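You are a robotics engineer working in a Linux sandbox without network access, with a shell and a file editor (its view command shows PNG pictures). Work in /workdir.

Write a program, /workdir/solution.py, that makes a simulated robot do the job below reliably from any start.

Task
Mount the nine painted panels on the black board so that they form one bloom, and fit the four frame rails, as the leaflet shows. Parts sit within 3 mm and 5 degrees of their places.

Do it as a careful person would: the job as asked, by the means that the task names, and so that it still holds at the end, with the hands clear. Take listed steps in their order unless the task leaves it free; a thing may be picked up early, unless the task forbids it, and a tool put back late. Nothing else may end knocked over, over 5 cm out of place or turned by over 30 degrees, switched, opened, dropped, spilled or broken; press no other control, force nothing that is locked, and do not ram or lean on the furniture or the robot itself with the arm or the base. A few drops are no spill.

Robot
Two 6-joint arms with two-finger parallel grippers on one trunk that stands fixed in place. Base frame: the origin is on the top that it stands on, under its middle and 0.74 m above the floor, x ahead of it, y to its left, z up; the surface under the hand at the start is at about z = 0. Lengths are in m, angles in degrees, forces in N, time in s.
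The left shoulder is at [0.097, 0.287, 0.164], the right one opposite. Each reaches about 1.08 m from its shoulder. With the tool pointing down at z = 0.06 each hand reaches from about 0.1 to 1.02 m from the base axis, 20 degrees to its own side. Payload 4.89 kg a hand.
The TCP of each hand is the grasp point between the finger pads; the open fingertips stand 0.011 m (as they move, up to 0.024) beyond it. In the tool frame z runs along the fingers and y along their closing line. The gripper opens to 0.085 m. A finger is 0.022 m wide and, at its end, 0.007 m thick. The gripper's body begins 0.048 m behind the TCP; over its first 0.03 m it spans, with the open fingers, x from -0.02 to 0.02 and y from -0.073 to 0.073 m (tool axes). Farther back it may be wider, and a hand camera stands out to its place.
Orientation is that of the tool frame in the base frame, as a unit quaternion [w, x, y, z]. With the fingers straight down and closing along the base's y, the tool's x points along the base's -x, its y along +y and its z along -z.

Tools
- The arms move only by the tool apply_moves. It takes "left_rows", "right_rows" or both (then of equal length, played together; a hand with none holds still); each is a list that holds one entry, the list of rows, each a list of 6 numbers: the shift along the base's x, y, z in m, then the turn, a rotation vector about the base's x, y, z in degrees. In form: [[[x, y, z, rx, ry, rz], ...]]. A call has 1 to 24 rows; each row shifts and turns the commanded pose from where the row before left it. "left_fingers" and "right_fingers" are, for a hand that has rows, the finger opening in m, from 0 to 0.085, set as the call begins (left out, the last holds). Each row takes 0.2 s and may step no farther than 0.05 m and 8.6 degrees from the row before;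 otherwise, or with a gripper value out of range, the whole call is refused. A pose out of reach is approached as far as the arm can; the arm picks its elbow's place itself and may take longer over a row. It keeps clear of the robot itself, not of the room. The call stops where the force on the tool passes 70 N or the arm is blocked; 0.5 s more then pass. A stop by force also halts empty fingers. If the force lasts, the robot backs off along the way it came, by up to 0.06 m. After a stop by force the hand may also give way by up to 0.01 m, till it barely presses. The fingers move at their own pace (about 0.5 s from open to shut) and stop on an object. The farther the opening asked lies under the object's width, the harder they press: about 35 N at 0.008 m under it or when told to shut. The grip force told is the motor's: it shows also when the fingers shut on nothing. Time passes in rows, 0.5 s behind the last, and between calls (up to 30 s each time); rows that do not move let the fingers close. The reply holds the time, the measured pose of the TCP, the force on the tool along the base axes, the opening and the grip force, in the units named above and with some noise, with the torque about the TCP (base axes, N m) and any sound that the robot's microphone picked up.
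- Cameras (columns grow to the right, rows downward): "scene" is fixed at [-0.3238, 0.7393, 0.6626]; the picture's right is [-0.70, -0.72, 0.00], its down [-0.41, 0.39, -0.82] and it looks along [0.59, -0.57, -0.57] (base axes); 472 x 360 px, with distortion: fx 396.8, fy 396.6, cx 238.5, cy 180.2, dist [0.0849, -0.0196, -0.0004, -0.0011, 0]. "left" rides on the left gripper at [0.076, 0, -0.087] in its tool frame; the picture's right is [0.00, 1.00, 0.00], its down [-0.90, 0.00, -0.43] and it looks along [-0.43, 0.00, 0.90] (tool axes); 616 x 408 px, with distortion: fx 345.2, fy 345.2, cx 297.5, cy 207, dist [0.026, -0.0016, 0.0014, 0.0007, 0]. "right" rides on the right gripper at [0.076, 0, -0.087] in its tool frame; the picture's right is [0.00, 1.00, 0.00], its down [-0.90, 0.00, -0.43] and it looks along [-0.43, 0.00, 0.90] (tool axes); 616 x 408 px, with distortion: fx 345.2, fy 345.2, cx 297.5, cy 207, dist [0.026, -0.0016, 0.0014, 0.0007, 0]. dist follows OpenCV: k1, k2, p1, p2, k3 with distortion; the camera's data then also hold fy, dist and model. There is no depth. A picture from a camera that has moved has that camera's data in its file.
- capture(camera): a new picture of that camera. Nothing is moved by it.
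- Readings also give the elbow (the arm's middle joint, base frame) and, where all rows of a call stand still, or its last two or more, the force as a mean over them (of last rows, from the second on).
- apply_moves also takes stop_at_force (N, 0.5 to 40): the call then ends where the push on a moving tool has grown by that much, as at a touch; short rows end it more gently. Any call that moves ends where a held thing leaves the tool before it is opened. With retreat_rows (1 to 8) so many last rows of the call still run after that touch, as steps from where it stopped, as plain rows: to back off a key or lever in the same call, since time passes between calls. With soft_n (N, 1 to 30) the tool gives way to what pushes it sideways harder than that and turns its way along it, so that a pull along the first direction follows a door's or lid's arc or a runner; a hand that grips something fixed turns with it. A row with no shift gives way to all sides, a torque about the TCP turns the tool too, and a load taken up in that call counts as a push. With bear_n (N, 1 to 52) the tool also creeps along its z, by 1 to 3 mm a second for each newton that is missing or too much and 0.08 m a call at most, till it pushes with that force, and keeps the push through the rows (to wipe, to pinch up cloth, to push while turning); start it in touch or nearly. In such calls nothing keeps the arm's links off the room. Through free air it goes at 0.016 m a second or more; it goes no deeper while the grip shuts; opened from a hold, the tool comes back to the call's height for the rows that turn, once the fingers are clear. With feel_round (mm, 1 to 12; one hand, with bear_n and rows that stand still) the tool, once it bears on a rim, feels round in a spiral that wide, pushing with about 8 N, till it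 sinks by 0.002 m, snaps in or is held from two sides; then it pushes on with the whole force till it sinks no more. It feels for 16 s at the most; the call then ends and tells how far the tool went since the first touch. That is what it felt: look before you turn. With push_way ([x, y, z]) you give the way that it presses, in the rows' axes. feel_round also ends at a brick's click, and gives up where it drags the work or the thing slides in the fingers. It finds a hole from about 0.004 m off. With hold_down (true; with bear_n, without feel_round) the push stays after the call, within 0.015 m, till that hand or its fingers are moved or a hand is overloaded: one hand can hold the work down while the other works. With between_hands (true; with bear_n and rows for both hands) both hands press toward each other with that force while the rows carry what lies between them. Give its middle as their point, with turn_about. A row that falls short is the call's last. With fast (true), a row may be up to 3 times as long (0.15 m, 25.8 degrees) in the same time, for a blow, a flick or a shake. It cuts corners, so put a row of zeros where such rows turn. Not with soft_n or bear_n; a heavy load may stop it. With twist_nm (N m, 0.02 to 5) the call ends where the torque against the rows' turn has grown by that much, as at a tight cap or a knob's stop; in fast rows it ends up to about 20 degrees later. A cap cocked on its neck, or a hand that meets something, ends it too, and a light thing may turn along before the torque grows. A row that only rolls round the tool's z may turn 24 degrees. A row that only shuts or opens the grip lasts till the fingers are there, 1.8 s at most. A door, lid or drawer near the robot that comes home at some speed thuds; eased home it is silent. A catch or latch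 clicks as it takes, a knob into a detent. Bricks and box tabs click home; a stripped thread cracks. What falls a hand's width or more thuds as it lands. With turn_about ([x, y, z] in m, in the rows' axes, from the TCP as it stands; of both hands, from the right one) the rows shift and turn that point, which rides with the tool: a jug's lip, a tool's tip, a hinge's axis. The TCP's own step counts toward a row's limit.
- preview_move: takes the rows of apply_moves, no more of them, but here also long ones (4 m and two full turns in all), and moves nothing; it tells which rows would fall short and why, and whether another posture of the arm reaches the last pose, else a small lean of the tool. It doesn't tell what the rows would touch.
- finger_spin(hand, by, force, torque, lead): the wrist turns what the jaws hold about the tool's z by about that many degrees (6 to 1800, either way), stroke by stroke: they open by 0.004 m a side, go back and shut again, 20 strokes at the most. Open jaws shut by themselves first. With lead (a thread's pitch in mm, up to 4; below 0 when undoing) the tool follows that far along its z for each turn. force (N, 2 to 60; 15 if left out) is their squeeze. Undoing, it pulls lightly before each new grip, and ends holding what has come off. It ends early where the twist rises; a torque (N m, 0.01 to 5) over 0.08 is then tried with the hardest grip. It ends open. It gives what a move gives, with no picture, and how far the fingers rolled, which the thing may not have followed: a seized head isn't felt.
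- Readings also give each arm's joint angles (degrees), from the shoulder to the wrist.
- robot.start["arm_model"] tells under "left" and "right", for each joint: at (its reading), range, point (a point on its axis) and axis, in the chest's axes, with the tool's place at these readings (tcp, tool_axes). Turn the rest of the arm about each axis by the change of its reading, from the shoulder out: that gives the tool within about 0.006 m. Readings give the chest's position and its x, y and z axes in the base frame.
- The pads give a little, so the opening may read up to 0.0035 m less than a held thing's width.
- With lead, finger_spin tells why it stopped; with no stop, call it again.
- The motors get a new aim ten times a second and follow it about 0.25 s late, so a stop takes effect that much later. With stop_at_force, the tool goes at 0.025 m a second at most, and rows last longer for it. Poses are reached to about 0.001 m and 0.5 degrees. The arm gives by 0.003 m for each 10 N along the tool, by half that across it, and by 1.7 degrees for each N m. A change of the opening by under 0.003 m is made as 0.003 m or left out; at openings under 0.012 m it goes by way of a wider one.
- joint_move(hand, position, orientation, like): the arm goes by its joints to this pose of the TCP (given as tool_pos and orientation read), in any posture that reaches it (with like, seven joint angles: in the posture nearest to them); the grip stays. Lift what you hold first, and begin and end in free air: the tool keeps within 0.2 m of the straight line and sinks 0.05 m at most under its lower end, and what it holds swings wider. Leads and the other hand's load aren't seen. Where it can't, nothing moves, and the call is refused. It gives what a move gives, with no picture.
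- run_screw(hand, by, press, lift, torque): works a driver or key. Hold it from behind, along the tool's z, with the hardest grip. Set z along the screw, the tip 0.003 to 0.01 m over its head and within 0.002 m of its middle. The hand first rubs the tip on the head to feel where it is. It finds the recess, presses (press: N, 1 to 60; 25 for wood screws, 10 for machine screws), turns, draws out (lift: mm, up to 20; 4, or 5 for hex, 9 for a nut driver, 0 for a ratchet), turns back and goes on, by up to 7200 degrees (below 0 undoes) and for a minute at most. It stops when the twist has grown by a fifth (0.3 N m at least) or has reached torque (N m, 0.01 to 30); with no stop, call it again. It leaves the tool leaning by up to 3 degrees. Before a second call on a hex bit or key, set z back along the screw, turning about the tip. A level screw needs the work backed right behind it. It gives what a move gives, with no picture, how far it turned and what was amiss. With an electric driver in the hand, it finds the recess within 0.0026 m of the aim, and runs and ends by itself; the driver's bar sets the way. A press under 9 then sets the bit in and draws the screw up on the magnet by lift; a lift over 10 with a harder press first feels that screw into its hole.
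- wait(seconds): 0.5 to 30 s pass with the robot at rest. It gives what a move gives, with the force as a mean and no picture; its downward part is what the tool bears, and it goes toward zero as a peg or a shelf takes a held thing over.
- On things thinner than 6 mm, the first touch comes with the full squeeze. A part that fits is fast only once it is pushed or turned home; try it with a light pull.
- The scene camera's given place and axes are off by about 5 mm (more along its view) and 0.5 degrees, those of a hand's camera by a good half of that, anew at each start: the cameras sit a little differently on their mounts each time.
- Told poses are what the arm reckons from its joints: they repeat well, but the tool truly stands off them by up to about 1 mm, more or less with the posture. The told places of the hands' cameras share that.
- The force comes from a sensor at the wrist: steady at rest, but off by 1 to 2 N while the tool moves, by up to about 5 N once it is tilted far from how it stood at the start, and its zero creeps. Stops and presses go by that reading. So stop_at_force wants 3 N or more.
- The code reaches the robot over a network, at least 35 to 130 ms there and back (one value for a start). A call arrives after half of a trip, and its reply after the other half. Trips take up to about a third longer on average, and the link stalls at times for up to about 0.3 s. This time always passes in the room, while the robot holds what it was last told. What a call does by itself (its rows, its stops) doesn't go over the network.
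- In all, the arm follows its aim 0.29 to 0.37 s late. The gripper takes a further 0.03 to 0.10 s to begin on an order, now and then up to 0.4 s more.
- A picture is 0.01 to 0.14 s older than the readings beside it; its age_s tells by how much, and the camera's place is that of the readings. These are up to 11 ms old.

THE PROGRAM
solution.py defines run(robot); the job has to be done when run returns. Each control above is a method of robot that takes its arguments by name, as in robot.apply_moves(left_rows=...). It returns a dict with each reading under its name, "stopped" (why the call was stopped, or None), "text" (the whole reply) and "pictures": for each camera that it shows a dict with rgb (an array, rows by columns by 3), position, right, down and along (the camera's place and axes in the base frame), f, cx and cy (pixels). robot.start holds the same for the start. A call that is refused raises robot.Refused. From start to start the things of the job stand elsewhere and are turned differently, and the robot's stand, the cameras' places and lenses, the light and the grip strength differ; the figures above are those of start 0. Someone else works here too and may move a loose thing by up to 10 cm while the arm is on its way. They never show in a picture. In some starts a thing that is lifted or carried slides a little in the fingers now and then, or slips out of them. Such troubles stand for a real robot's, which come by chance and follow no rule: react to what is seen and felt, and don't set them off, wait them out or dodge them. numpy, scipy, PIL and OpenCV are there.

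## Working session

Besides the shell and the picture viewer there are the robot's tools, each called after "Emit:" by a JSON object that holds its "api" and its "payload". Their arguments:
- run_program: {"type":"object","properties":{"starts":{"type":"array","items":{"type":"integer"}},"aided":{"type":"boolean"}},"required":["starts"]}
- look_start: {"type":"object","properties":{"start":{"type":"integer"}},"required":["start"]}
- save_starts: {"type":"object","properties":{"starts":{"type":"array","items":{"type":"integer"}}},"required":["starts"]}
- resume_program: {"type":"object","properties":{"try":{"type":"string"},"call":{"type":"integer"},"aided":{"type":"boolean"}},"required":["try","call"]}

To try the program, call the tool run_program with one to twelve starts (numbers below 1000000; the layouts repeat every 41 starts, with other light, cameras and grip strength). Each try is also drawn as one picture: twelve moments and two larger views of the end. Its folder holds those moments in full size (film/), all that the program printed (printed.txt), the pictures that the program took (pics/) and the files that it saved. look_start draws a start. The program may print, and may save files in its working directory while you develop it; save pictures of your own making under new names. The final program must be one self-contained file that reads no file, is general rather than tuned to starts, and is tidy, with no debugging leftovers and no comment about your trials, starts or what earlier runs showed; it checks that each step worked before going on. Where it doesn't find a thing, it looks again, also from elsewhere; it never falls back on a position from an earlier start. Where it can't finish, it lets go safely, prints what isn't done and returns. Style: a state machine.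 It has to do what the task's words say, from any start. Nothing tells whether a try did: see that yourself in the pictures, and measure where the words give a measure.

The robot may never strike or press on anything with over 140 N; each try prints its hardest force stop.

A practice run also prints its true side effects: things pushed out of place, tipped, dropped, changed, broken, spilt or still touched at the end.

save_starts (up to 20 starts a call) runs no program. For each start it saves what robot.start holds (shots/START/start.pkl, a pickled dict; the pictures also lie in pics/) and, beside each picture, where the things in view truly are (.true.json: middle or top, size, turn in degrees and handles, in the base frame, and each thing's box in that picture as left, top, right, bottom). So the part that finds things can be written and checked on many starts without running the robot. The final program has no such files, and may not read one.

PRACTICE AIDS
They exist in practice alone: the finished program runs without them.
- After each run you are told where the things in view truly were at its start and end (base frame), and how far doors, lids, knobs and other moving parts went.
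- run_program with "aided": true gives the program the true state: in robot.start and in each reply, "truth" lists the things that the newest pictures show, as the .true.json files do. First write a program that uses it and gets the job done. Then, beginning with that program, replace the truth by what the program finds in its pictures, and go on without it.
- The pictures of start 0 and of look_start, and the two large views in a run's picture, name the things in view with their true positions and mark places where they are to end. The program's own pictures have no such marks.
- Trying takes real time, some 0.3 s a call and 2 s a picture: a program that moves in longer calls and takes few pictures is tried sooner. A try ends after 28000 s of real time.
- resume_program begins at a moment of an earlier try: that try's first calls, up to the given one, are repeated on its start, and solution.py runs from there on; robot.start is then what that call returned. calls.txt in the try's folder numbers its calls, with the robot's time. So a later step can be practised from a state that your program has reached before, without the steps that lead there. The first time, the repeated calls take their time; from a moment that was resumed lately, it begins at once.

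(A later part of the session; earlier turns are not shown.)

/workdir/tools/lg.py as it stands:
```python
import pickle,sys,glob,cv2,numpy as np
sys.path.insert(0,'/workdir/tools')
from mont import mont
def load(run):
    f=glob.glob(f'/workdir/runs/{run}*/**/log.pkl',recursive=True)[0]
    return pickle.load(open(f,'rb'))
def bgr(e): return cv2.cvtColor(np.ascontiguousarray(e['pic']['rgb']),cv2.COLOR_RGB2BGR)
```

```bash
cd /workdir && cat src/h_job.py tools/dev.py tools/t.py tools/build.py tools/ed.py
```

```text
# ---------------------------------------------------------------- the state machine

SQUEEZE = 0.011                         # the fingers are told to shut this far under a part's width
TRIES_PER_SEAT = 10
# Shifts (x, y, turn) of the aim, in the board frame, after each time that a part would not go in.
AIM_SHIFTS = np.array([(0, 0, 0), (0, 0, 0), (0, 1, 0), (0, -1, 0), (1, 0, 0), (-1, 0, 0), (0, 0, 1), (0, 0, -1)])


def seat_error(part, frame, seat_frames):
    """How far a part's corners are, at the most, beside and above those of its seat."""
    corners = grid(*np.c_[-part.model.half, part.model.half])
    errors = [apply(frame, corners) - apply(seat_frame, corners) for seat_frame in seat_frames]
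    error = min(errors, key=lambda error: norm(error).max())
    return norm(error[:, :2]).max(), error[:, 2].max()


class Job:
    """Each state is a method that does one step, checks it, and returns the next state."""

    def __init__(self, robot):
        self.robot = robot
        self.scene = Scene()
        self.hands = Hands(robot, self.scene)
        self.planner = Planner(self.hands, self.scene)
        self.seat = self.part = self.transfer = None
        self.grip = None                # the held part's pose in the tool frame
        self.misses = 0                 # times that the held part would not go in
        self.setbacks = 0

    def run(self):
        state = self.rise
        while state is not None:
            try:
                state = state()
            except (Setback, self.robot.Refused) as trouble:
                print(f"{state.__name__}: {trouble}")
                self.setbacks += 1
                state = self.recover if self.setbacks < 30 else None
        undone = [seat.name for seat in self.scene.seats if seat.part is None]
        print("Not done: " + ", ".join(undone) if undone else "All panels and rails are seated.")

    def rise(self):
        for arm in self.hands.arms:
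            self.hands.move_straight(arm, at_height(arm.pose, max(arm.pose[2, 3], TALLEST + 0.05)), MAX_OPENING)
        return self.find_board

    def find_board(self):
        """Looks along the table for the board, and for the leaflet that stands behind it."""
        scene, views = self.scene, []
        for x, y in ((0.3, 0.2), (0.3, -0.05), (0.3, 0.45), (0.3, 0.7), (0.3, -0.3)) * 2:
            if scene.board.missing:
                views += self.observe(np.array([x, y, 0]), 0.45, views)
        if scene.board.missing:
            print("The board is nowhere to be seen.")
            return self.finish
        for side in (0, 0.12, -0.12) * 2:
            if scene.leaflet.missing:
                views += self.observe(scene.board.frame[:3, 3] + [0.18, side, 0], 0.47, views)
        if scene.leaflet.missing:
            print("The leaflet is nowhere to be seen, so the hands can't come down safely.")
            return self.finish
        return self.calibrate

    def calibrate(self):
        for arm in self.hands.arms[::-1]:
            if arm.board is None:
                for view in self.hands.calibrate(arm):
                    self.scene.observe(view)
        return self.survey

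    def survey(self):
        """Looks round the board till all parts are found."""
        middle, views = self.scene.board.frame[:3, 3], []
        for offset in ((0, -0.28), (0, 0.3), (-0.2, 0.12), (0.17, 0.28), (-0.17, 0.38), (-0.16, -0.2), (0.13, -0.25)):
            kinds = [part.model.patterned for part in self.scene.loose() if part.missing]
            if (offset[1] > 0) in kinds or (offset == (0, -0.28) and self.scene.clock.missing):
                views += self.observe(middle + (*offset, 0), 0.36, views)
        return self.choose

    def observe(self, target, distance, earlier):
        view = self.hands.look_at(target, distance, earlier)
        if view is None:
            return []
        self.scene.observe(view)
        return [view]

    def choose(self):
        """Takes the next empty seat in the leaflet's order, and the loose part for it."""
        empty = [seat for seat in self.scene.seats if seat.part is None]
        step = min((seat.step for seat in empty), default=None)
        due = [seat for seat in empty if seat.step == step and seat.tries < TRIES_PER_SEAT]
        if not due:
            return self.finish
        pairs = [(seat, part) for seat in due for part in self.scene.loose() if part.model is seat.model]
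        middle = self.scene.board.frame[:3, 3]
        distance = lambda part: 9 if part.frame is None else norm(part.frame[:3, 3] - middle)
        self.seat, self.part = min(pairs, key=lambda pair: (not pair[1].tumbled, pair[0].tries // 3, distance(pair[1])))
        self.seat.tries += 1
        return self.seek if self.part.missing else self.plan

    def seek(self):
        """Looks for a missing part: round where it was, then all round the board."""
        middle, views = self.scene.board.frame[:3, 3], []
        places = middle + grid((-0.19, 0, 0.17), (-0.32, -0.12, 0.08, 0.26, 0.42), (0,))
        if self.part.frame is None:
            places = places[np.argsort(places[:, 1] * (-1 if self.part.model.patterned else 1))]
        else:
            last = self.part.frame[:3, 3] * [1, 1, 0]
            places = np.vstack([last, last, last + circle(0.08, 0, 4), places[np.argsort(norm(places - last))]])
        for place in places:
            views += self.observe(place, 0.27, views)
            if not self.part.missing:
                return self.plan
        self.seat.tries += 4
        raise Setback(f"{self.part.model.name} is nowhere to be seen")

    def plan(self):
        self.transfer = self.planner.plan(self.part, self.seat)
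        if self.transfer is None:
            self.part.missing = True
            self.seat.tries += 2
            raise Setback(f"no way to take {self.part.model.name} to its seat")
        return self.approach

    def goal_frame(self):
        transfer = self.transfer
        return transfer.goal if transfer.seat is None else self.scene.board.frame @ transfer.goal

    def approach(self):
        """Brings the hand over the part and looks whether it is still there."""
        hands, transfer = self.hands, self.transfer
        arm, part = transfer.arm, transfer.part
        if arm.board is not None:
            self.scene.set_board(arm.board)
        planned = part.frame
        hovers = self.planner.hovers(transfer)
        hands.make_way(arm, hovers, transfer.opening)
        start, legs = arm.pose, []
        for hover in hovers:
            tool = shifted(hover, -HOVER * UP)
            legs += hands.route(arm, start, hover, hands.other(arm).pose, transfer.opening) or [hover[None]]
            if not hands.in_reach(arm, legs + [tool[None]]):
                self.planner.refused.append((arm, tool))
                return self.plan
            start = hover
        hands.travel(arm, hovers[0], transfer.opening)
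        view = hands.look(arm)
        self.scene.observe(view)
        if part.missing:
            return self.choose
        leeway = leeway_for(part.model, 0.002, 0.002 if part.tumbled else 0)
        part.frame = polish(view, part.model, part.frame, leeway + [0, 0, 0.0003, 0, 0, 0], self.scene.solids(part))
        shift, turn = gap_between(planned, part.frame)
        pick = self.planner.pick(arm, part, transfer.grasp)
        if shift > 0.02 or turn > 12 or pick is None:
            return self.choose
        transfer.opening, transfer.way_out = pick
        return self.grasp

    def grasp(self):
        hands, transfer = self.hands, self.transfer
        arm, part = transfer.arm, transfer.part
        tool = part.frame @ transfer.grasp.tool
        hands.follow(arm, [line(arm.pose, shifted(tool, 0.045 * UP)), line(*shifted(np.array([tool] * 2), np.outer((0.045, 0.026), UP)))], transfer.opening)
        if hands.feel_towards(arm, tool, 7, 0.006):
            raise Setback(f"the fingers met something on the way down to {part.model.name}")
        hands.set_fingers(arm, transfer.grasp.width - SQUEEZE)
        if not self.holds():
            raise Setback(f"the fingers did not close on {part.model.name}")
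        self.scene.held, self.grip, self.misses = part, inverse(arm.pose) @ part.frame, 0
        return self.lift

    def holds(self):
        return -0.0055 < self.transfer.arm.opening - self.transfer.grasp.width < 0.003

    def load(self):
        return apply(self.grip, self.transfer.part.model.edge_points)

    def raised(self, tool):
        """The tool pose straight above this one at which the held part is carried."""
        return shifted(tool, (CARRY_HEIGHT - apply(tool, self.load())[:, 2].min()) * UP)

    def lift(self):
        arm, way_out = self.transfer.arm, self.transfer.way_out
        if norm(way_out) > 0:
            self.hands.move_straight(arm, shifted(arm.pose, 0.0025 * UP))
            if self.hands.feel_towards(arm, shifted(arm.pose, way_out), 8):
                raise Setback("the part met something on its way out")
        self.hands.move_straight(arm, self.raised(arm.pose))
        return self.carry if self.holds() else self.recover

    def carry(self):
        target = self.raised(self.goal_frame() @ inverse(self.grip))
        self.hands.travel(self.transfer.arm, target, load=self.load())
        return self.align if self.holds() else self.recover

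    def measure_grip(self, view, slide, swing):
        """Where the part now sits in the fingers; it may have slid, or swung about the closing line."""
        model = self.transfer.part.model
        closing = np.abs(self.grip[1, :3]).round()
        leeway = np.r_[np.where(closing, 0.0005, slide), np.where(closing, swing, 0.5)]
        frame, score = refine(view, model, view.tool @ self.grip, leeway, least_shown=0.4)
        if score < STILL_THERE:
            frame, score = refine(view, model, frame, leeway * 2.5, least_shown=0.4, tries=300)
        if score < 0.4:
            raise Setback(f"what the hand holds doesn't look like {model.name}")
        self.grip = inverse(view.tool) @ polish(view, model, frame, leeway / 2)

    def align(self):
        """Measures the part in the hand and brings it just over its goal."""
        hands, transfer = self.hands, self.transfer
        view = hands.look(transfer.arm)
        self.measure_grip(view, 0.004, 3)
        goal = self.goal_frame()
        if transfer.seat is not None:
            shift = AIM_SHIFTS[self.misses % len(AIM_SHIFTS)]
            goal = shifted(goal, rotate(self.scene.board.frame, 0.0009 * shift * [1, 1, 0])) @ pose(turn=0.4 * shift[2] * UP)
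        held = Grasp(inverse(self.grip), transfer.grasp.width, 0)
        release = self.planner.release_at(transfer.arm, transfer.part, held, self.goal_frame())
        transfer.release = EARLY_RELEASES[-1] if release is None else release
        self.aim = goal @ held.tool
        entry = 0 if transfer.seat is None else transfer.seat.entry
        over = shifted(self.aim, (entry + 0.004) * UP)
        hands.follow(transfer.arm, [line(transfer.arm.pose, self.raised(self.aim)), line(self.raised(self.aim), over)])
        return self.insert

    def insert(self):
        """Lowers the part by feel, and looks whether it went in."""
        hands, transfer = self.hands, self.transfer
        arm, part = transfer.arm, transfer.part
        hands.feel_towards(arm, shifted(self.aim, (transfer.release or -0.0015) * UP), 14, 0.003)
        if not self.holds():
            return self.recover
        if transfer.seat is None:
            return self.release
        view = hands.look(arm)
        self.measure_grip(view, 0.003, 3)
        beside, above = seat_error(part, view.tool @ self.grip, [self.goal_frame()])
        if beside < 0.003 and above < transfer.seat.entry - 0.003:
            return self.release
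        self.misses += 1
        if self.misses > 2 * len(AIM_SHIFTS):
            raise Setback(f"{part.model.name} won't go in")
        hands.move_straight(arm, self.raised(arm.pose))
        return self.align

    def release(self):
        hands, transfer = self.hands, self.transfer
        arm, part = transfer.arm, transfer.part
        hands.set_fingers(arm, transfer.grasp.width + 2 * RELEASE_PLAY + 0.0005)
        part.frame, part.tumbled, part.detail, self.scene.held = self.goal_frame(), False, 0, None
        hands.move_straight(arm, shifted(arm.pose, 0.03 * UP))
        hands.move_straight(arm, shifted(arm.pose, (HOVER - 0.03) * UP), MAX_OPENING)
        return self.choose if transfer.seat is None else self.verify

    def verify(self):
        """Looks whether the part sits in its seat."""
        part, seat = self.transfer.part, self.transfer.seat
        view = self.hands.look(self.transfer.arm)
        others = self.scene.solids(part)
        leeway = leeway_for(part.model, 0.0015, 0.002)
        frame, score = refine(view, part.model, part.frame, leeway, others)
        frame = polish(view, part.model, frame, leeway, others)
        beside, above = seat_error(part, frame, [self.goal_frame()])
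        if score > STILL_THERE and beside < 0.0025 and above < 0.0022:
            seat.part = part
        else:
            print(f"{seat.name} is {1000 * beside:.1f} mm beside and {1000 * above:.1f} mm above its seat")
            part.frame, part.tumbled, part.missing = frame, True, score < STILL_THERE
        self.scene.observe(view)
        return self.choose

    def recover(self):
        """Gets the hands free and clear after a setback."""
        hands, part = self.hands, self.scene.held
        if part is not None:
            arm = self.transfer.arm
            if self.holds():
                lowest = apply(arm.pose, self.load())[:, 2].min()
                hands.feel_towards(arm, shifted(arm.pose, -(lowest + 0.002) * UP), 5, 0.003)
            part.frame, part.tumbled, self.scene.held = arm.pose @ self.grip, True, None
            hands.set_fingers(arm, self.transfer.grasp.width + 2 * RELEASE_PLAY + 0.0005)
        if self.transfer is not None:
            self.transfer.part.missing = True
        for arm in hands.arms:
            if arm.pose[2, 3] < HOVER:
                hands.set_fingers(arm, max(arm.opening + 0.004, self.transfer.grasp.width + 2 * RELEASE_PLAY))
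                hands.move_straight(arm, at_height(arm.pose, HOVER + 0.02))
        return self.find_board if self.scene.leaflet.missing else self.choose

    def finish(self):
        for arm in self.hands.arms:
            if arm.pose[2, 3] < 0.2:
                self.hands.park(arm)
        return None


def run(robot):
    Job(robot).run()


# ================= dev wrapper
import pickle, time as _time, traceback, functools
np.set_printoptions(precision=3, suppress=True, linewidth=170)
class Rec:
    def __init__(s, robot):
        s._r = robot; s.Refused = robot.Refused; s.start = robot.start; s.log = []; s.n = 0; s.truth = None; s.t = 0
    def __getattr__(s, name):
        def call(**kw):
            s.n += 1
            r = getattr(s._r, name)(**kw)
            e = {k: v for k, v in r.items() if k != 'pictures'}
            if r.get('pictures'):
                e['pictures'] = {c: {k: (cv2.imencode('.png', np.asarray(v))[1] if k == 'rgb' else v) for k, v in p.items()} for c, p in r['pictures'].items()}
            if name == 'capture': s.truth = r.get('truth')
            s.t = r.get('time', s.t)
            s.log.append((name, kw, e))
            if name == 'preview_move' and 'every row is in reach' not in r['text']: print('   PREVIEW', s.n, r['text'][:260])
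            if r.get('stopped') and 'changed by as much' not in r['stopped']: print('   STOP', s.n, r['stopped'][:160])
            return r
        return call
def _true(job, part, frame):
    if not job.robot.truth: return ''
    kind = 'painted panel' if part.model.patterned else part.model.name.replace(' rail', ' frame rail')
    ts = [t for t in job.robot.truth if t['name'] == kind and (not part.model.patterned or np.allclose(t['size'][1::-1], 2 * part.model.half[:2], atol=6e-4))]
    if not ts: return 'notruth'
    t = min(ts, key=lambda t: norm(t['centre'] - frame[:3, 3])); R = part.model.turn_range
    return f"err {((frame[:3,3]-t['centre'])*1000).round(1)} {(yaw_of(frame)-t['yaw']-(90 if part.model.patterned else 0)+R/2)%R-R/2:.1f} tilt {tilt_of(frame):.1f}/{t['tilt']}"
def _trace(name):
    f = getattr(Job, name)
    @functools.wraps(f)
    def g(s):
        n0, c0 = s.robot.n, _time.process_time(); g0 = s.grip
        nxt = f(s); T = s.transfer; info = ''
        if name in ('find_board', 'calibrate', 'survey', 'seek'):
            info = 'missing ' + ','.join(t.model.name for t in [s.scene.board, s.scene.leaflet, s.scene.clock] + s.scene.parts if t.missing)
        if name == 'calibrate': info += ''.join(f"\n      {a.name} {a.correction[:3,3]*1000} {turn_between(np.eye(4),a.correction)} " + ('none' if a.board is None else f"{a.board[:3,3]*1000} {turn_between(np.eye(4),a.board)}") for a in s.hands.arms)
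        if name == 'choose' and s.seat: info = f"{s.seat.name} try {s.seat.tries}"
        if name == 'plan': info = f"{T.arm.name} {T.part.model.name} at {T.part.frame[:3,3]} w {T.grasp.width:.3f} tilt {np.degrees(np.arccos(-T.grasp.tool[2,2])):.0f} cost {T.grasp.cost:.1f} open {T.opening:.3f} out {norm(T.way_out):.3f} rel {T.release} {'SEAT' if T.seat else 'RELAY '+str(T.goal[:3,3])}"
        if name in ('approach', 'verify'): info = _true(s, T.part, T.part.frame) + ' ' + getattr(s, 'dbg', '')
        if name == 'grasp': info = f"w {T.arm.opening:.4f} F {T.arm.force}"
        if name in ('align', 'insert') and g0 is not None:
            info = f"slid {(s.grip[:3,3]-g0[:3,3])*1000} {turn_between(g0,s.grip).round(1)} rel {T.release} F {T.arm.force} " + getattr(s, 'dbg', '')
        s.dbg = ''
        if name not in ('lift', 'carry', 'release', 'rise') or nxt == s.recover: print(f"{n0:4d} {s.robot.t:5.0f}s cpu{_time.process_time()-c0:4.1f} {name}>{nxt and nxt.__name__} {info}")
        return nxt
    setattr(Job, name, g)
for _n in [n for n, f in vars(Job).items() if callable(f) and f.__code__.co_argcount == 1 and n not in ('run', 'goal_frame', 'holds', 'load')]: _trace(_n)
_se = seat_error
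def seat_error(part, frame, seats):
    r = _se(part, frame, seats); d = inverse(_job.scene.board.frame); _job.dbg = f"| off {((d@frame)[:3,3]-(d@seats[0])[:3,3])*1000} {turn_between(seats[0],frame).round(1)} max {r[0]*1000:.1f} {r[1]*1000:.1f}"
    return r
def run(robot):
    global _job
    rec = Rec(robot); _job = Job(rec)
    try: _job.run()
    except Exception: traceback.print_exc(file=__import__('sys').stdout)
    st = dict(robot.start)
    pickle.dump((st, rec.log), open('log.pkl', 'wb'))
import sys; sys.path.insert(0,'/workdir/tools')
import build; open('/workdir/tools/sol.py','w').write(build.source())
from sol import *
from lg import load,bgr,mont
import pickle,json,glob,time
np.set_printoptions(precision=3,suppress=True,linewidth=170)
def start(k): return pickle.load(open(f'/workdir/shots/{k}/start.pkl','rb'))
def draw(view,items,scale=1.5,mask=True,others=()):
    im=cv2.cvtColor((view.rgb*view.balance).clip(0,255).astype(np.uint8),cv2.COLOR_RGB2BGR)
    im=cv2.resize(im,None,fx=scale,fy=scale,interpolation=cv2.INTER_CUBIC)
    if mask:
        c,_=cv2.findContours(cv2.resize(view.clear,None,fx=scale,fy=scale).round().astype(np.uint8),cv2.RETR_LIST,cv2.CHAIN_APPROX_SIMPLE); cv2.drawContours(im,c,-1,(0,255,255),1)
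    for it in items:
        m,f=it[:2]; ch=unhidden(view,m,f,others)[1]; ch=ch[edge_weights(m,eyes_in(view,f[None]))[0,ch]>0]
        for u in view.project(m.edge_points[ch],f):
            if np.abs(u).max()<5000: cv2.circle(im,tuple(np.round(((u+.5)*scale-.5)*16).astype(int)),14,(255,0,255),-1,cv2.LINE_AA,4)
        if len(it)>2:
            u=view.project(np.zeros((1,3)),f)[0]*scale
            if np.abs(u).max()<5000: cv2.putText(im,it[2],tuple(u.astype(int)),0,.45,(0,0,0),3); cv2.putText(im,it[2],tuple(u.astype(int)),0,.45,(255,255,255),1)
    return im
SIZES={(round(w*1000),round(d*1000)):(r,c) for r,(x,d) in enumerate(ROWS) for c,(y,w) in enumerate(COLUMNS)}
def tpanel(t): return SIZES[round(t['size'][0]*1000),round(t['size'][1]*1000)],flat_pose(*t['centre'],t['yaw']+90)
PAN,SHORT,LONG=kit_models(); BOARD,CLOCK,LEAF=board_model(),clock_model(),leaflet_model()
def tthing(t):
    n=t['name']; c=t['centre']
    if n=='painted panel': rc,f=tpanel(t); return PAN[rc],f
    if n=='short frame rail': return SHORT,flat_pose(*c,t['yaw'])
    if n=='long frame rail': return LONG,flat_pose(*c,t['yaw'])
    if n=='back board': return BOARD,flat_pose(c[0],c[1],0,t['yaw']+90)
    if n=='poured clock face': return CLOCK,flat_pose(c[0],c[1],0,0)
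    if n=='framing leaflet': return LEAF,flat_pose(c[0],c[1],0,t['yaw']+90)
def tthings(truth): return [x for x in map(tthing,truth) if x]
def views(run,k,cal=None):
    L=load(run); arms={h:Arm(h,start(k)) for h in('left','right')}; V=[]
    if cal: arms['left'].correction,arms['left'].board=pickle.load(open(cal,'rb'))
    for e in L:
        a=arms[e['cam']]; a.opening=e.get('opening',.085); v=View(e['pic'],a); tc=v.table_colour()
        if tc is not None: v.balance=np.float32(TABLE_RGB/tc)
        V.append(v)
    return L,V
def unpack(e):
    e=dict(e)
    if 'pictures' in e: e['pictures']={c:{k:(cv2.imdecode(v,1) if k=='rgb' else v) for k,v in p.items()} for c,p in e['pictures'].items()}
    return e
def runviews(run,only=None):
    """dict call number -> View (with .truth), calibrations read from printed.txt"""
    d=glob.glob(f'/workdir/runs/{run}*')[0]; st,log=pickle.load(open(d+'/log.pkl','rb')); arms={h:Arm(h,st) for h in('left','right')}
    for l in open(d+'/printed.txt'):
        m=re.match(r'\s+(left|right) (\[.*)',l)
        if m and 'none' not in l:
            x=np.array(re.findall(r'-?\d+\.\d*',m[2]),float).reshape(4,3); arms[m[1]].correction=pose(x[0]/1000,x[1]); arms[m[1]].board=pose(x[2]/1000,x[3])
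    V={}
    for i,(name,kw,e) in enumerate(log,1):
        if 'left_tool_pos' in e:
            for a in arms.values(): a.read(e)
        if name=='capture' and (only is None or i in only):
            a=arms[kw['camera']]; o=arms['left' if a.name=='right' else 'right']
            v=View(unpack(e)['pictures'][a.name],a,np.concatenate([a.links()[:4],o.links(),POST]),0.8*np.r_[LINK_RADII[:4],LINK_RADII,POST_RADII]); tc=v.table_colour()
            if tc is not None: a.balance=TABLE_RGB/tc
            v.balance=np.float32(a.balance); v.truth=e.get('truth'); v.tc=tc; v.n=i; V[i]=v
    return V
def sheet(V,items=lambda v:[],cols=3,scale=.85,out='v/a.png'):
    ims=[]
    for v in V:
        im=draw(v,items(v),scale); cv2.putText(im,f'{v.n} {v.arm.name}',(6,16),0,.55,(0,0,255),2); ims.append(im)
    mont(ims,cols,1,out)
def plan_view(TT,label='',S=650,y0=None):
    b=[f for m,f in TT if m.name=='board'][0]; y0=b[1,3]+.55
    im=np.full((int(.85*S),int(1.15*S),3),235,np.uint8); px=lambda P:np.c_[(y0-P[:,1])*S,(.78-P[:,0])*S].round().astype(np.int32)
    for y in(.42,-.42): cv2.circle(im,tuple(px(np.array([[.06,y]]))[0]),int(.075*S),(90,90,90),-1)
    cv2.circle(im,tuple(px(np.zeros((1,2)))[0]),int(.045*S),(90,90,90),-1)
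    for m,f in TT:
        for s in m.solids: cv2.polylines(im,[cv2.convexHull(px(s.at(f).corners))],True,(0,0,0),1)
        cv2.putText(im,m.name[-1] if m.patterned else m.name[0],tuple(px(f[None,:2,3])[0]+[-4,4]),0,.45,(0,0,255),1)
    cv2.putText(im,label,(5,20),0,.7,(255,0,0),2); return im
import glob,sys,os,base64,textwrap
def source():
    s=''.join(open(f).read() for f in sorted(glob.glob('/workdir/src/*.py')))
    b=base64.b64encode(open('/workdir/v/bloom.webp','rb').read()).decode() if os.path.exists('/workdir/v/bloom.webp') else ''
    return s.replace('@BLOOM@','\n'.join(textwrap.wrap(b,116)))
if __name__=='__main__':
    s=source(); open('/workdir/tools/sol.py','w').write(s)
    if 'dev' in sys.argv: s+=open('/workdir/tools/dev.py').read()
    if 'lib' not in sys.argv: open('/workdir/solution.py','w').write(s)
def sub(f,*pairs):
    p='/workdir/src/'+f if not f.startswith('tools') else '/workdir/'+f
    import glob; p=glob.glob(p+'*')[0]; s=open(p).read()
    for a,b in zip(pairs[::2],pairs[1::2]):
        assert s.count(a)==1,(s.count(a),a)
        s=s.replace(a,b)
    open(p,'w').write(s)
def block(f,start,end,new):
    """replace from the line starting with start up to (not including) the line starting with end"""
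    import glob; p=glob.glob(('/workdir/src/'+f if not f.startswith('tools') else '/workdir/'+f)+'*')[0]; s=open(p).read()
    assert s.count(start)==1,(s.count(start),start); i=s.index(start); j=s.index(end,i+1) if end else len(s)
    open(p,'w').write(s[:i]+new+s[j:])
```

```bash
cd /workdir && ls runs; cut -c1-220 runs/011_start5/printed.txt | head -150
```

```text
002_start1
005_start4
006_start4
007_start4
008_start4
009_start4
010_start3
011_start15
011_start5
   2    14s cpu 7.7 find_board>calibrate missing clock face,panel 2,panel 3,panel 6,panel 7,panel 8,long rail
   6    85s cpu24.7 calibrate>survey missing clock face,panel 2,panel 3,panel 6,panel 7,panel 8,long rail
      left [-1.981  3.218  0.93 ] [-0.064 -0.022 -0.141] [333.099  31.547  -0.   ] [0.    0.    0.072]
      right [ 0.312 -0.742 -1.391] [-0.446  0.207  0.087] [332.91   31.287  -0.   ] [0.    0.    0.037]
  33   119s cpu 7.5 survey>choose missing clock face,panel 1,panel 8
  43   119s cpu 0.0 choose>seek panel 1 try 1
  43   123s cpu 0.7 seek>plan missing clock face,panel 8
  45   123s cpu 0.1 plan>approach left panel 1 at [0.296 0.251 0.009] w 0.038 tilt 0 cost 0.0 open 0.060 out 0.000 rel 0.0 SEAT
  45   129s cpu 0.8 approach>grasp err [ 0.7  1.5 -0.5] 0.4 tilt 0.0/0 
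  49   135s cpu 0.0 grasp>lift w 0.0380 F [ 0.6 -0.1  0.2]
  54   142s cpu 0.2 align>insert slid [-0.036  0.143  1.803] [ 0.3 -1.1  0. ] rel 0.0 F [0.3 0.3 0.2] 
  56   144s cpu 0.2 insert>release slid [-0.051  0.102 -0.116] [ 0.1 -0.5 -0.1] rel 0.0 F [ 1.2 -0.5  0.6] | off [ 0.417 -0.092 -1.098] [-0.  -0.3 -0.1] max 0.5 -1.0
  61   149s cpu 0.6 verify>choose err [ 1.5  0.6 -0. ] 0.1 tilt 0.0/0 | off [-0.794  1.327 -0.328] [-0.5 -0.4 -0.2] max 1.8 -0.0
  62   149s cpu 0.0 choose>plan panel 9 try 1
  62   149s cpu 0.1 plan>approach left panel 9 at [0.52  0.236 0.009] w 0.048 tilt 0 cost 0.0 open 0.070 out 0.000 rel 0.0 SEAT
  62   152s cpu 0.7 approach>grasp err [ 0.7  1.7 -0.6] -0.6 tilt 0.0/0 
  66   158s cpu 0.0 grasp>lift w 0.0479 F [0.3 0.1 0.6]
  71   166s cpu 0.3 align>insert slid [-1.51   1.843  1.165] [  0.4 -15.7  -0.2] rel 0.0 F [0.8 0.8 0.5] 
  73   168s cpu 0.3 insert>release slid [-0.876  0.055  0.533] [0.5 6.8 0. ] rel 0.0 F [1.6 3.1 8.6] | off [ 1.299 -0.534  1.136] [-0.4  6.8  0.1] max 2.6 3.3
  78   172s cpu 0.6 verify>choose err [ 1.7  1.5 -0. ] 0.1 tilt 0.0/0 | off [-0.616 -0.058 -1.008] [ 0.9 -2.2  0.2] max 1.1 0.0
  79   172s cpu 0.0 choose>plan panel 7 try 1
  79   172s cpu 0.1 plan>approach left panel 7 at [0.093 0.194 0.009] w 0.033 tilt 10 cost 1.0 open 0.055 out 0.000 rel 0.0 SEAT
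  79   179s cpu 0.6 approach>grasp err [ 1.4  1.9 -0.4] 0.6 tilt 0.0/0 
  83   184s cpu 0.0 grasp>lift w 0.0327 F [0.3 0.5 0.5]
  89   198s cpu 0.3 align>insert slid [-2.875  2.371  0.878] [-0.3 -5.1  0.4] rel 0.0 F [0.4 0.2 0.3] 
  91   201s cpu 0.2 insert>align slid [ 0.04   0.048 -0.668] [ 0.1  4.1 -0.1] rel 0.0 F [ 0.3  0.8 -0.9] | off [2.543 0.649 9.52 ] [-4.  -0.1  0.1] max 2.9 10.9
  94   203s cpu 0.2 align>insert slid [-0.107 -0.042  0.441] [-0.1  0.8  0.1] rel 0.0 F [0.1 0.2 0.7] 
  96   206s cpu 0.3 insert>align slid [ 0.836  0.187 -0.709] [-0.2 -7.8 -0.8] rel 0.0 F [ 0.4  0.2 -0.6] | off [ 1.168 -0.466  7.374] [7.6 0.6 0.8] max 2.3 10.1
  99   209s cpu 0.3 align>insert slid [-0.092 -0.185  0.309] [-0.5 -1.   0.1] rel 0.0 F [0.5 0.2 0.4] 
 101   212s cpu 0.2 insert>align slid [-0.739  0.155  0.22 ] [ 0.1  8.  -0.1] rel 0.0 F [ 0.7  0.6 -0.7] | off [1.402 2.394 8.388] [-8.   0.1 -0.1] max 4.1 11.2
 104   214s cpu 0.2 align>insert slid [ 0.484 -0.048 -1.072] [0.  0.4 0.2] rel 0.0 F [0.3 0.  0.1] 
 106   217s cpu 0.2 insert>align slid [-0.41   0.023  0.97 ] [-0.  -0.1  0.1] rel 0.0 F [ 0.5  0.4 -0.4] | off [ 1.892 -0.594  6.86 ] [0.1 0.3 0.1] max 2.1 7.0
 109   219s cpu 0.2 align>insert slid [-0.17  -0.032  0.403] [-0.   0.3  0.1] rel 0.0 F [0.6 0.4 0.6] 
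 111   223s cpu 0.3 insert>align slid [ 0.505  0.048 -0.452] [-0.1 -4.7 -0.2] rel 0.0 F [ 0.5  0.5 -0.4] | off [3.771 0.968 8.81 ] [4.9 0.2 0.2] max 4.2 10.5
 114   224s cpu 0.2 align>insert slid [-0.662 -0.012  0.636] [0.  4.3 0.1] rel 0.0 F [0.6 0.6 0.1] 
 116   228s cpu 0.3 insert>align slid [ 2.142 -0.463 -2.086] [ -0.7 -10.2  -0.6] rel 0.0 F [ 0.7  0.1 -0.4] | off [ 1.471 -1.057  1.153] [10.2  0.8  0.5] max 3.4 4.9
 119   230s cpu 0.3 align>insert slid [-0.715  0.178  1.023] [-0.5  0.7 -0.2] rel 0.0 F [0.3 0.3 0.5] 
 121   234s cpu 0.2 insert>align slid [ 0.029  0.083 -0.33 ] [-0.   1.7 -0.1] rel 0.0 F [ 0.8  0.1 -0.7] | off [1.077 0.862 8.39 ] [-1.6  0.3  0.5] max 1.8 9.0
 124   236s cpu 0.2 align>insert slid [ 0.054 -0.012 -0.058] [-0.1 -0.1 -0.1] rel 0.0 F [0.3 0.2 0. ] 
 126   239s cpu 0.2 insert>align slid [-0.732  0.217  0.674] [ 0.1  3.5 -0.1] rel 0.0 F [ 0.8  0.2 -0.5] | off [1.525 1.013 8.642] [-3.4  0.2 -0.4] max 2.3 9.9
 129   241s cpu 0.2 align>insert slid [-0.381  0.019  0.096] [0.2 4.5 0.1] rel 0.0 F [0.3 0.3 0.5] 
 131   244s cpu 0.3 insert>align slid [ 1.759 -0.504 -1.444] [ -0.6 -10.4  -0.2] rel 0.0 F [ 0.3  0.5 -0.8] | off [ 1.216 -0.874  0.907] [10.4  0.6  0.4] max 3.2 4.7
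 134   247s cpu 0.3 align>insert slid [-0.738  0.214  1.219] [-0.5  0.5  0.1] rel 0.0 F [0.7 0.3 0.1] 
 136   250s cpu 0.2 insert>align slid [ 0.13   0.028 -0.584] [ 0.1  1.7 -0.1] rel 0.0 F [ 0.3  0.3 -0.4] | off [1.317 1.006 9.926] [-1.4  0.1  0.2] max 1.9 10.4
 139   252s cpu 0.2 align>insert slid [ 0.004  0.013 -0.017] [ 0.1  0.1 -0.1] rel 0.0 F [0.1 0.3 0.2] 
 141   255s cpu 0.2 insert>align slid [-0.541  0.169  0.485] [0.2 2.9 0. ] rel 0.0 F [0.4 0.3 0. ] | off [0.749 2.482 7.566] [-2.9  0.1 -0.3] max 3.1 8.6
 144   257s cpu 0.2 align>insert slid [ 0.32   0.095 -1.584] [-0.1  4.  -0.3] rel 0.0 F [ 0.4  0.9 -0.1] 
 146   260s cpu 0.2 insert>align slid [-0.888  0.084  1.876] [0.1 1.  0.1] rel 0.0 F [ 0.5  0.1 -0.4] | off [ 2.902 -0.09   9.495] [-0.7 -0.3  0.1] max 3.0 9.8
 149   262s cpu 0.2 align>insert slid [-0.331 -0.008  0.721] [0.2 0.5 0.2] rel 0.0 F [0.3 0.5 0.6] 
 151   265s cpu 0.2 insert>align slid [ 0.313 -0.024 -0.685] [ 0.1 -0.6  0.1] rel 0.0 F [ 0.7  0.3 -0.5] | off [3.308 1.082 9.164] [ 0.4 -0.2 -0.2] max 3.6 9.4
 154   267s cpu 0.2 align>insert slid [-0.293  0.028  0.692] [0.1 0.6 0. ] rel 0.0 F [0.5 0.2 0.1] 
 156   269s cpu 0.3 insert>release slid [ 2.018 -0.579 -2.112] [ -0.4 -10.7  -0.1] rel 0.0 F [-2.5  0.4  1.2] | off [ 1.048 -0.045  1.105] [10.7  0.4  0.3] max 2.4 4.9
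 161   273s cpu 0.5 verify>choose err [ 0.5  0.5 -0. ] 1.1 tilt 0.0/0 | off [ 1.     1.067 -0.597] [ 0.8 -0.6 -1.1] max 2.1 -0.2
 162   273s cpu 0.0 choose>plan panel 3 try 1
 162   273s cpu 0.1 plan>approach left panel 3 at [0.405 0.325 0.009] w 0.048 tilt 0 cost 0.0 open 0.070 out 0.000 rel 0.0 SEAT
 162   279s cpu 0.8 approach>grasp err [ 1.   2.1 -0.7] 0.3 tilt 0.0/0 
 166   285s cpu 0.0 grasp>lift w 0.0479 F [0.  0.5 0.7]
 171   292s cpu 0.2 align>insert slid [-1.334  2.138  0.423] [ 0.4  0.5 -0. ] rel 0.0 F [0.5 0.1 0.2] 
 173   294s cpu 0.2 insert>release slid [0.007 0.063 0.136] [ 0.2 -1.7 -0. ] rel 0.0 F [0.6 0.8 1.6] | off [ 0.568 -0.068 -1.621] [ 0.1 -1.6  0.1] max 0.9 -1.0
 178   298s cpu 0.5 verify>choose err [ 1.7  1.6 -0. ] 0.1 tilt 0.0/0 | off [-0.546 -0.03  -0.178] [ 0.2  0.  -0.3] max 0.7 -0.1
 179   298s cpu 0.0 choose>plan panel 4 try 1
 179   298s cpu 0.1 plan>approach left panel 4 at [0.257 0.353 0.009] w 0.054 tilt 10 cost 1.6 open 0.076 out 0.000 rel 0.0055 SEAT
 179   303s cpu 0.8 approach>grasp err [ 0.3  1.5 -0.6] 0.3 tilt 0.0/0 
 183   309s cpu 0.0 grasp>lift w 0.0541 F [0.3 0.7 0.4]
 188   317s cpu 0.2 align>insert slid [-0.657  1.51   0.294] [ 0.1 -0.1  0.1] rel 0.0055 F [0.5 0.6 0.3] 
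 190   320s cpu 0.2 insert>align slid [ 0.06   0.062 -0.13 ] [ 0.  -0.2  0. ] rel 0.0055 F [0.8 0.6 0.1] | off [-0.774  1.996  7.315] [-0.2  0.1 -0.3] max 2.3 7.4
 193   322s cpu 0.2 align>insert slid [-0.009  0.023  0.067] [0.  0.3 0. ] rel 0.0055 F [0.7 0.2 0.3] 
 195   324s cpu 0.2 insert>release slid [-0.022 -0.027 -0.033] [ 0.  -0.4  0. ] rel 0.0055 F [1.4 0.5 3.8] | off [-0.272  1.459  6.377] [-0.4 -0.3 -0.3] max 1.7 6.6
 200   328s cpu 0.5 verify>choose err [ 0.   1.5 -0. ] 0.1 tilt 0.0/0 | off [ 0.698  0.492 -0.484] [-1.1  0.1 -0.3] max 1.2 -0.1
 201   328s cpu 0.0 choose>plan panel 6 try 1
 201   328s cpu 0.1 plan>approach left panel 6 at [0.389 0.413 0.009] w 0.048 tilt 0 cost 0.0 open 0.070 out 0.000 rel 0.0 SEAT
 201   336s cpu 0.7 approach>grasp err [ 0.9  2.1 -0.6] -0.3 tilt 0.0/0 
 206   342s cpu 0.0 grasp>lift w 0.0479 F [0.9 0.7 0.8]
 211   350s cpu 0.2 align>insert slid [1.252 1.677 0.474] [0.1 1.1 0.3] rel 0.0 F [1.1 0.3 0.1] 
 213   352s cpu 0.2 insert>release slid [-0.106 -0.026  0.41 ] [ 0.1 -1.8 -0.1] rel 0.0 F [ 0.8  0.6 -0.3] | off [ 0.262 -0.251  5.93 ] [ 0.1 -1.3 -0.2] max 0.6 6.6
 218   356s cpu 0.3 verify>choose err [ 2.2  1.5 -0. ] 0.1 tilt 0.0/0 | off [-0.734 -0.365 -0.554] [-0.8 -0.7 -0.6] max 1.2 0.1
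 219   356s cpu 0.0 choose>plan panel 2 try 1
 219   356s cpu 0.1 plan>approach left panel 2 at [0.215 0.453 0.009] w 0.043 tilt 40 cost 4.0 open 0.065 out 0.000 rel 0.0 SEAT
 219   361s cpu 0.3 approach>grasp err [ 0.4  1.5 -0.2] 0.1 tilt 0.0/0 
 223   366s cpu 0.0 grasp>lift w 0.0432 F [1.3 1.7 1. ]
 228   374s cpu 0.2 align>insert slid [0.247 2.038 1.22 ] [-0.   0.4  0.1] rel 0.0 F [0.7 0.4 0.3] 
 230   377s cpu 0.2 insert>align slid [ 0.196  0.138 -0.23 ] [ 0.2 -0.7 -0.2] rel 0.0 F [ 1.1  0.9 -0.5] | off [1.45  0.374 7.816] [0.3 0.2 0.1] max 1.6 8.0
 233   379s cpu 0.2 align>insert slid [-0.015  0.006 -0.058] [ 0.  -0.4 -0. ] rel 0.0 F [0.8 0.3 1.1] 
 235   383s cpu 0.2 insert>align slid [ 0.041 -0.004 -0.011] [ 0.  0. -0.] rel 0.0 F [1.  0.4 0.4] | off [0.93  0.237 6.651] [-0.5  0.6 -0. ] max 1.1 7.2
 238   384s cpu 0.2 align>insert slid [-0.044 -0.004 -0.041] [ 0.  -0.4  0. ] rel 0.0 F [1.2 0.3 0.7] 
 240   388s cpu 0.2 insert>align slid [ 0.118  0.024 -0.117] [ 0.  -0.2 -0.1] rel 0.0 F [ 0.8  0.5 -0.4] | off [2.335 1.957 9.066] [-0.2  0.4 -0. ] max 3.1 9.3
 243   390s cpu 0.2 align>insert slid [ 0.029  0.022 -0.135] [ 0.  -0.6 -0. ] rel 0.0 F [0.6 0.3 0.5] 
 245   393s cpu 0.2 insert>align slid [ 0.097 -0.001 -0.109] [ 0.  -0.3 -0. ] rel 0.0 F [ 1.2  0.3 -0.4] | off [0.982 0.399 7.48 ] [0.1 0.2 0.2] max 1.2 7.6
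 248   395s cpu 0.2 align>insert slid [-0.19  -0.04   0.233] [-0.1  0.5  0.1] rel 0.0 F [1.2 0.6 0.8] 
 250   398s cpu 0.2 insert>align slid [ 0.123  0.017 -0.131] [ 0.  -0.2 -0.1] rel 0.0 F [ 1.1  1.  -0.2] | off [1.844 0.77  7.914] [0.4 0.3 0.2] max 2.1 8.2
 253   400s cpu 0.2 align>insert slid [-0.088 -0.013  0.028] [-0.  -0.2  0. ] rel 0.0 F [0.8 0.8 0.7] 
 255   402s cpu 0.2 insert>release slid [ 0.125  0.029 -0.103] [ 0.  -0.1 -0. ] rel 0.0 F [-2.8 -0.5  6.8] | off [1.219 0.315 1.316] [-0.1 -0.1  0.1] max 1.3 1.4
 260   407s cpu 0.4 verify>choose err [ 0.6  0.6 -0. ] 0.1 tilt 0.0/0 | off [0.879 0.234 0.617] [ 1.6 -0.1 -0.3] max 1.2 1.5
 261   407s cpu 0.0 choose>plan panel 8 try 1
 261   407s cpu 0.1 plan>approach left panel 8 at [0.449 0.513 0.009] w 0.033 tilt 0 cost 0.0 open 0.055 out 0.000 rel 0.0 SEAT
 261   412s cpu 0.3 approach>grasp err [ 0.7  1.9 -0.5] 0.0 tilt 0.0/0 
 265   417s cpu 0.0 grasp>lift w 0.0333 F [0.4 0.4 0.7]
 270   425s cpu 0.2 align>insert slid [0.724 1.604 0.583] [0.1 0.4 0.4] rel 0.0 F [0.2 0.2 0.7] 
 272   427s cpu 0.2 insert>release slid [ 0.231  0.049 -0.283] [ 0.  -0.2 -0.1] rel 0.0 F [-2.2  0.5  2.1] | off [ 0.867  0.72  -0.556] [0.3 0.2 0.1] max 1.2 -0.3
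 277   432s cpu 0.3 verify>choose err [-0.4  0.5 -0. ] 0.1 tilt 0.0/0 | off [ 1.373  0.607 -0.053] [ 0.2 -0.3 -0.1] max 1.6 0.2
 278   432s cpu 0.0 choose>plan panel 5 try 1
 278   432s cpu 0.3 plan>approach left panel 5 at [0.41  0.21  0.009] w 0.058 tilt 0 cost 0.6 open 0.080 out 0.000 rel 0.0055 SEAT
 278   439s cpu 0.3 approach>grasp err [ 0.9  1.9 -0.6] 0.5 tilt 0.0/0 
grasp: the fingers did not close on panel 5
 286   448s cpu 0.0 recover>choose 
 288   448s cpu 0.0 choose>seek panel 5 try 2
 288   458s cpu 1.8 seek>plan missing clock face
 294   458s cpu 0.3 plan>approach left panel 5 at [0.501 0.207 0.009] w 0.058 tilt 0 cost 0.6 open 0.080 out 0.000 rel 0.0055 SEAT
 294   464s cpu 0.3 approach>grasp err [ 1.4  1.7 -0.7] -0.1 tilt 0.0/0 
 298   470s cpu 0.0 grasp>lift w 0.0581 F [0.3 0.4 1.1]
 303   477s cpu 0.2 align>insert slid [-1.879  1.841 -0.027] [ 0.4 -0.1 -0.2] rel 0.0055 F [0.8 0.7 0.7] 
 305   478s cpu 0.2 insert>release slid [ 0.06  -0.007 -0.017] [ 0.2 -0.4  0.2] rel 0.0055 F [1.2 0.4 1.6] | off [ 0.099 -0.21   6.416] [-0.3 -0.5 -0.3] max 0.6 6.8
 310   483s cpu 0.3 verify>choose err [ 1.1  1.5 -0. ] 0.1 tilt 0.0/0 | off [-0.064 -0.073 -0.296] [-0.2 -0.3 -0.1] max 0.2 -0.0
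 311   483s cpu 0.0 choose>plan left short rail try 1
 311   483s cpu 0.5 plan>approach right short rail at [ 0.255 -0.151  0.011] w 0.018 tilt 0 cost 1.1 open 0.040 out 0.000 rel 0.0055 SEAT
 311   492s cpu 0.3 approach>grasp err [ 1.1  1.7 -0.4] -0.1 tilt 0.0/0 
 316   498s cpu 0.0 grasp>lift w 0.0182 F [ 1.3 -1.1  0.5]
 321   504s cpu 0.2 align>insert slid [-0.187  1.48   0.282] [ 0.1 -0.2  0.5] rel 0.0055 F [ 0.2 -0.6 -1.3] 
 323   506s cpu 0.2 insert>release slid [ 0.056  0.143 -0.651] [-0.1 -0.2 -0.1] rel 0.0055 F [ 0.5 -0.6  0.5] | off [0.319 0.365 6.429] [ 0.2 -0.2  0.3] max 1.0 6.9
 328   511s cpu 0.2 verify>choose err [ 0.8  1.3 -0. ] 0.0 tilt 0.0/0 | off [ 0.449 -0.004 -0.457] [ 0.1 -0.1 -0. ] max 0.5 -0.2
 329   511s cpu 0.0 choose>plan right short rail try 1
 329   511s cpu 0.6 plan>approach left short rail at [ 0.339 -0.248  0.011] w 0.018 tilt 0 cost 1.1 open 0.040 out 0.000 rel 0.0055 SEAT
 329   529s cpu 0.4 approach>grasp err [ 0.5  1.6 -0.7] -0.1 tilt 0.0/0 
 336   535s cpu 0.0 grasp>lift w 0.0182 F [0.3 0.2 1.3]
 341   540s cpu 0.2 align>insert slid [-1.172  1.717  2.113] [ 0.2  0.9 -0.4] rel 0.0055 F [0.4 0.9 0.4] 
 343   544s cpu 0.2 insert>align slid [-0.055  0.075 -1.099] [ 0.  -0.5  0. ] rel 0.0055 F [ 0.1  0.4 -0.6] | off [ 2.189  2.968 20.357] [ 0.1 -0.3  0.2] max 4.1 20.9
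 346   546s cpu 0.2 align>insert slid [ 0.049  0.069 -0.479] [ 0.1 -0.  -0. ] rel 0.0055 F [0.3 0.5 0. ] 
 348   549s cpu 0.2 insert>align slid [-0.019 -0.097  0.405] [-0.   0.1  0.1] rel 0.0055 F [ 0.7  0.6 -0.6] | off [ 1.     3.801 20.455] [-0.1 -0.3 -0.3] max 4.5 21.0
 351   551s cpu 0.2 align>insert slid [ 0.032  0.048 -0.275] [ 0. -0. -0.] rel 0.0055 F [0.4 0.3 0.1] 
 353   554s cpu 0.2 insert>align slid [-0.034 -0.069  0.036] [0.  0.2 0.1] rel 0.0055 F [ 0.2  0.8 -0.5] | off [ 1.202  3.944 20.704] [-0.2 -0.3  0.2] max 4.5 21.3
 356   556s cpu 0.2 align>insert slid [ 0.03   0.046 -0.208] [ 0.1 -0.1 -0. ] rel 0.0055 F [-0.1  0.6 -0.2] 
 358   559s cpu 0.2 insert>align slid [-0.05  -0.051  0.653] [-0.1  0.1  0. ] rel 0.0055 F [ 0.4  0.2 -0.7] | off [ 1.03   2.693 20.104] [-0.2 -0.3  0.2] max 3.2 20.7
 361   561s cpu 0.2 align>insert slid [ 0.052  0.047 -0.582] [ 0.1 -0.1 -0. ] rel 0.0055 F [ 0.6  0.6 -0.5] 
 363   565s cpu 0.2 insert>align slid [-0.056 -0.05   0.415] [-0.1 -0.1  0. ] rel 0.0055 F [ 0.3  0.7 -0.8] | off [ 1.929  3.659 20.363] [-0.4 -0.2 -0.3] max 4.8 20.8
 366   566s cpu 0.2 align>insert slid [ 0.04   0.062 -0.33 ] [-0. -0. -0.] rel 0.0055 F [ 0.5  0.5 -0.3] 
 368   570s cpu 0.2 insert>align slid [-0.025 -0.059  0.641] [-0.   0.3  0. ] rel 0.0055 F [ 0.3  0.6 -0.7] | off [ 0.768  3.51  19.833] [ 0.1 -0.4 -0.4] max 4.3 20.5
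 371   572s cpu 0.2 align>insert slid [ 0.053  0.07  -0.869] [ 0.1 -0.2 -0. ] rel 0.0055 F [ 0.2  0.8 -0.2] 
 373   575s cpu 0.2 insert>align slid [-0.057 -0.096  0.642] [0.  0.2 0.1] rel 0.0055 F [ 0.6  0.6 -0.1] | off [ 0.995  2.568 19.849] [-0.2 -0.6  0.9] max 4.5 21.0
 376   577s cpu 0.2 align>insert slid [ 0.075  0.102 -0.49 ] [ 0.  -0.1 -0.1] rel 0.0055 F [0.1 0.6 0.1] 
 378   580s cpu 0.2 insert>align slid [-0.106 -0.082  0.608] [-0.1  0.   0. ] rel 0.0055 F [ 0.4  0.7 -0.5] | off [ 1.109  3.183 20.171] [-0.1 -0.2 -0.3] max 3.8 20.6
 381   582s cpu 0.2 align>insert slid [ 0.112  0.087 -0.983] [ 0. -0. -0.] rel 0.0055 F [0.3 0.5 0. ] 
 383   585s cpu 0.2 insert>align slid [-0.105 -0.099  0.966] [0. 0. 0.] rel 0.0055 F [ 0.4  0.8 -0.4] | off [ 1.62   2.823 20.092] [-0.2 -0.2  0.3] max 3.7 20.6
 386   587s cpu 0.2 align>insert slid [ 0.13   0.061 -0.722] [ 0.   0.1 -0. ] rel 0.0055 F [0.3 0.5 0. ] 
 388   590s cpu 0.2 insert>align slid [-0.105 -0.074  0.339] [-0.  -0.1  0.1] rel 0.0055 F [ 0.2  0.7 -0.8] | off [ 1.495  3.663 20.522] [ 0.2 -0.3  0.2] max 4.4 21.1
 391   592s cpu 0.2 align>insert slid [ 0.03   0.074 -0.182] [-0.  -0.1 -0.1] rel 0.0055 F [ 0.4  1.  -0.1] 
 393   596s cpu 0.2 insert>align slid [-0.07  -0.06   0.021] [ 0. -0.  0.] rel 0.0055 F [ 0.6  0.5 -0.6] | off [ 1.549  4.204 20.803] [-0.2  0.  -0.3] max 5.1 20.9
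 396   598s cpu 0.2 align>insert slid [0.065 0.04  0.044] [-0.   0.2 -0. ] rel 0.0055 F [0.4 0.6 0.6] 
 398   601s cpu 0.2 insert>align slid [-0.144 -0.058  0.742] [-0.   0.1  0. ] rel 0.0055 F [ 0.4  0.6 -0.5] | off [ 1.097  1.701 19.983] [ 0.3 -0.2  0.3] max 2.5 20.4
 401   603s cpu 0.2 align>insert slid [ 0.099  0.101 -1.276] [ 0.1 -0.3 -0. ] rel 0.0055 F [0.  0.8 0.1] 
 403   606s cpu 0.2 insert>align slid [-0.075 -0.103  0.739] [-0.1  0.   0.1] rel 0.0055 F [ 0.5  0.4 -0.3] | off [ 1.813  3.286 20.535] [-0.1  0.1 -0.3] max 4.4 20.7
```

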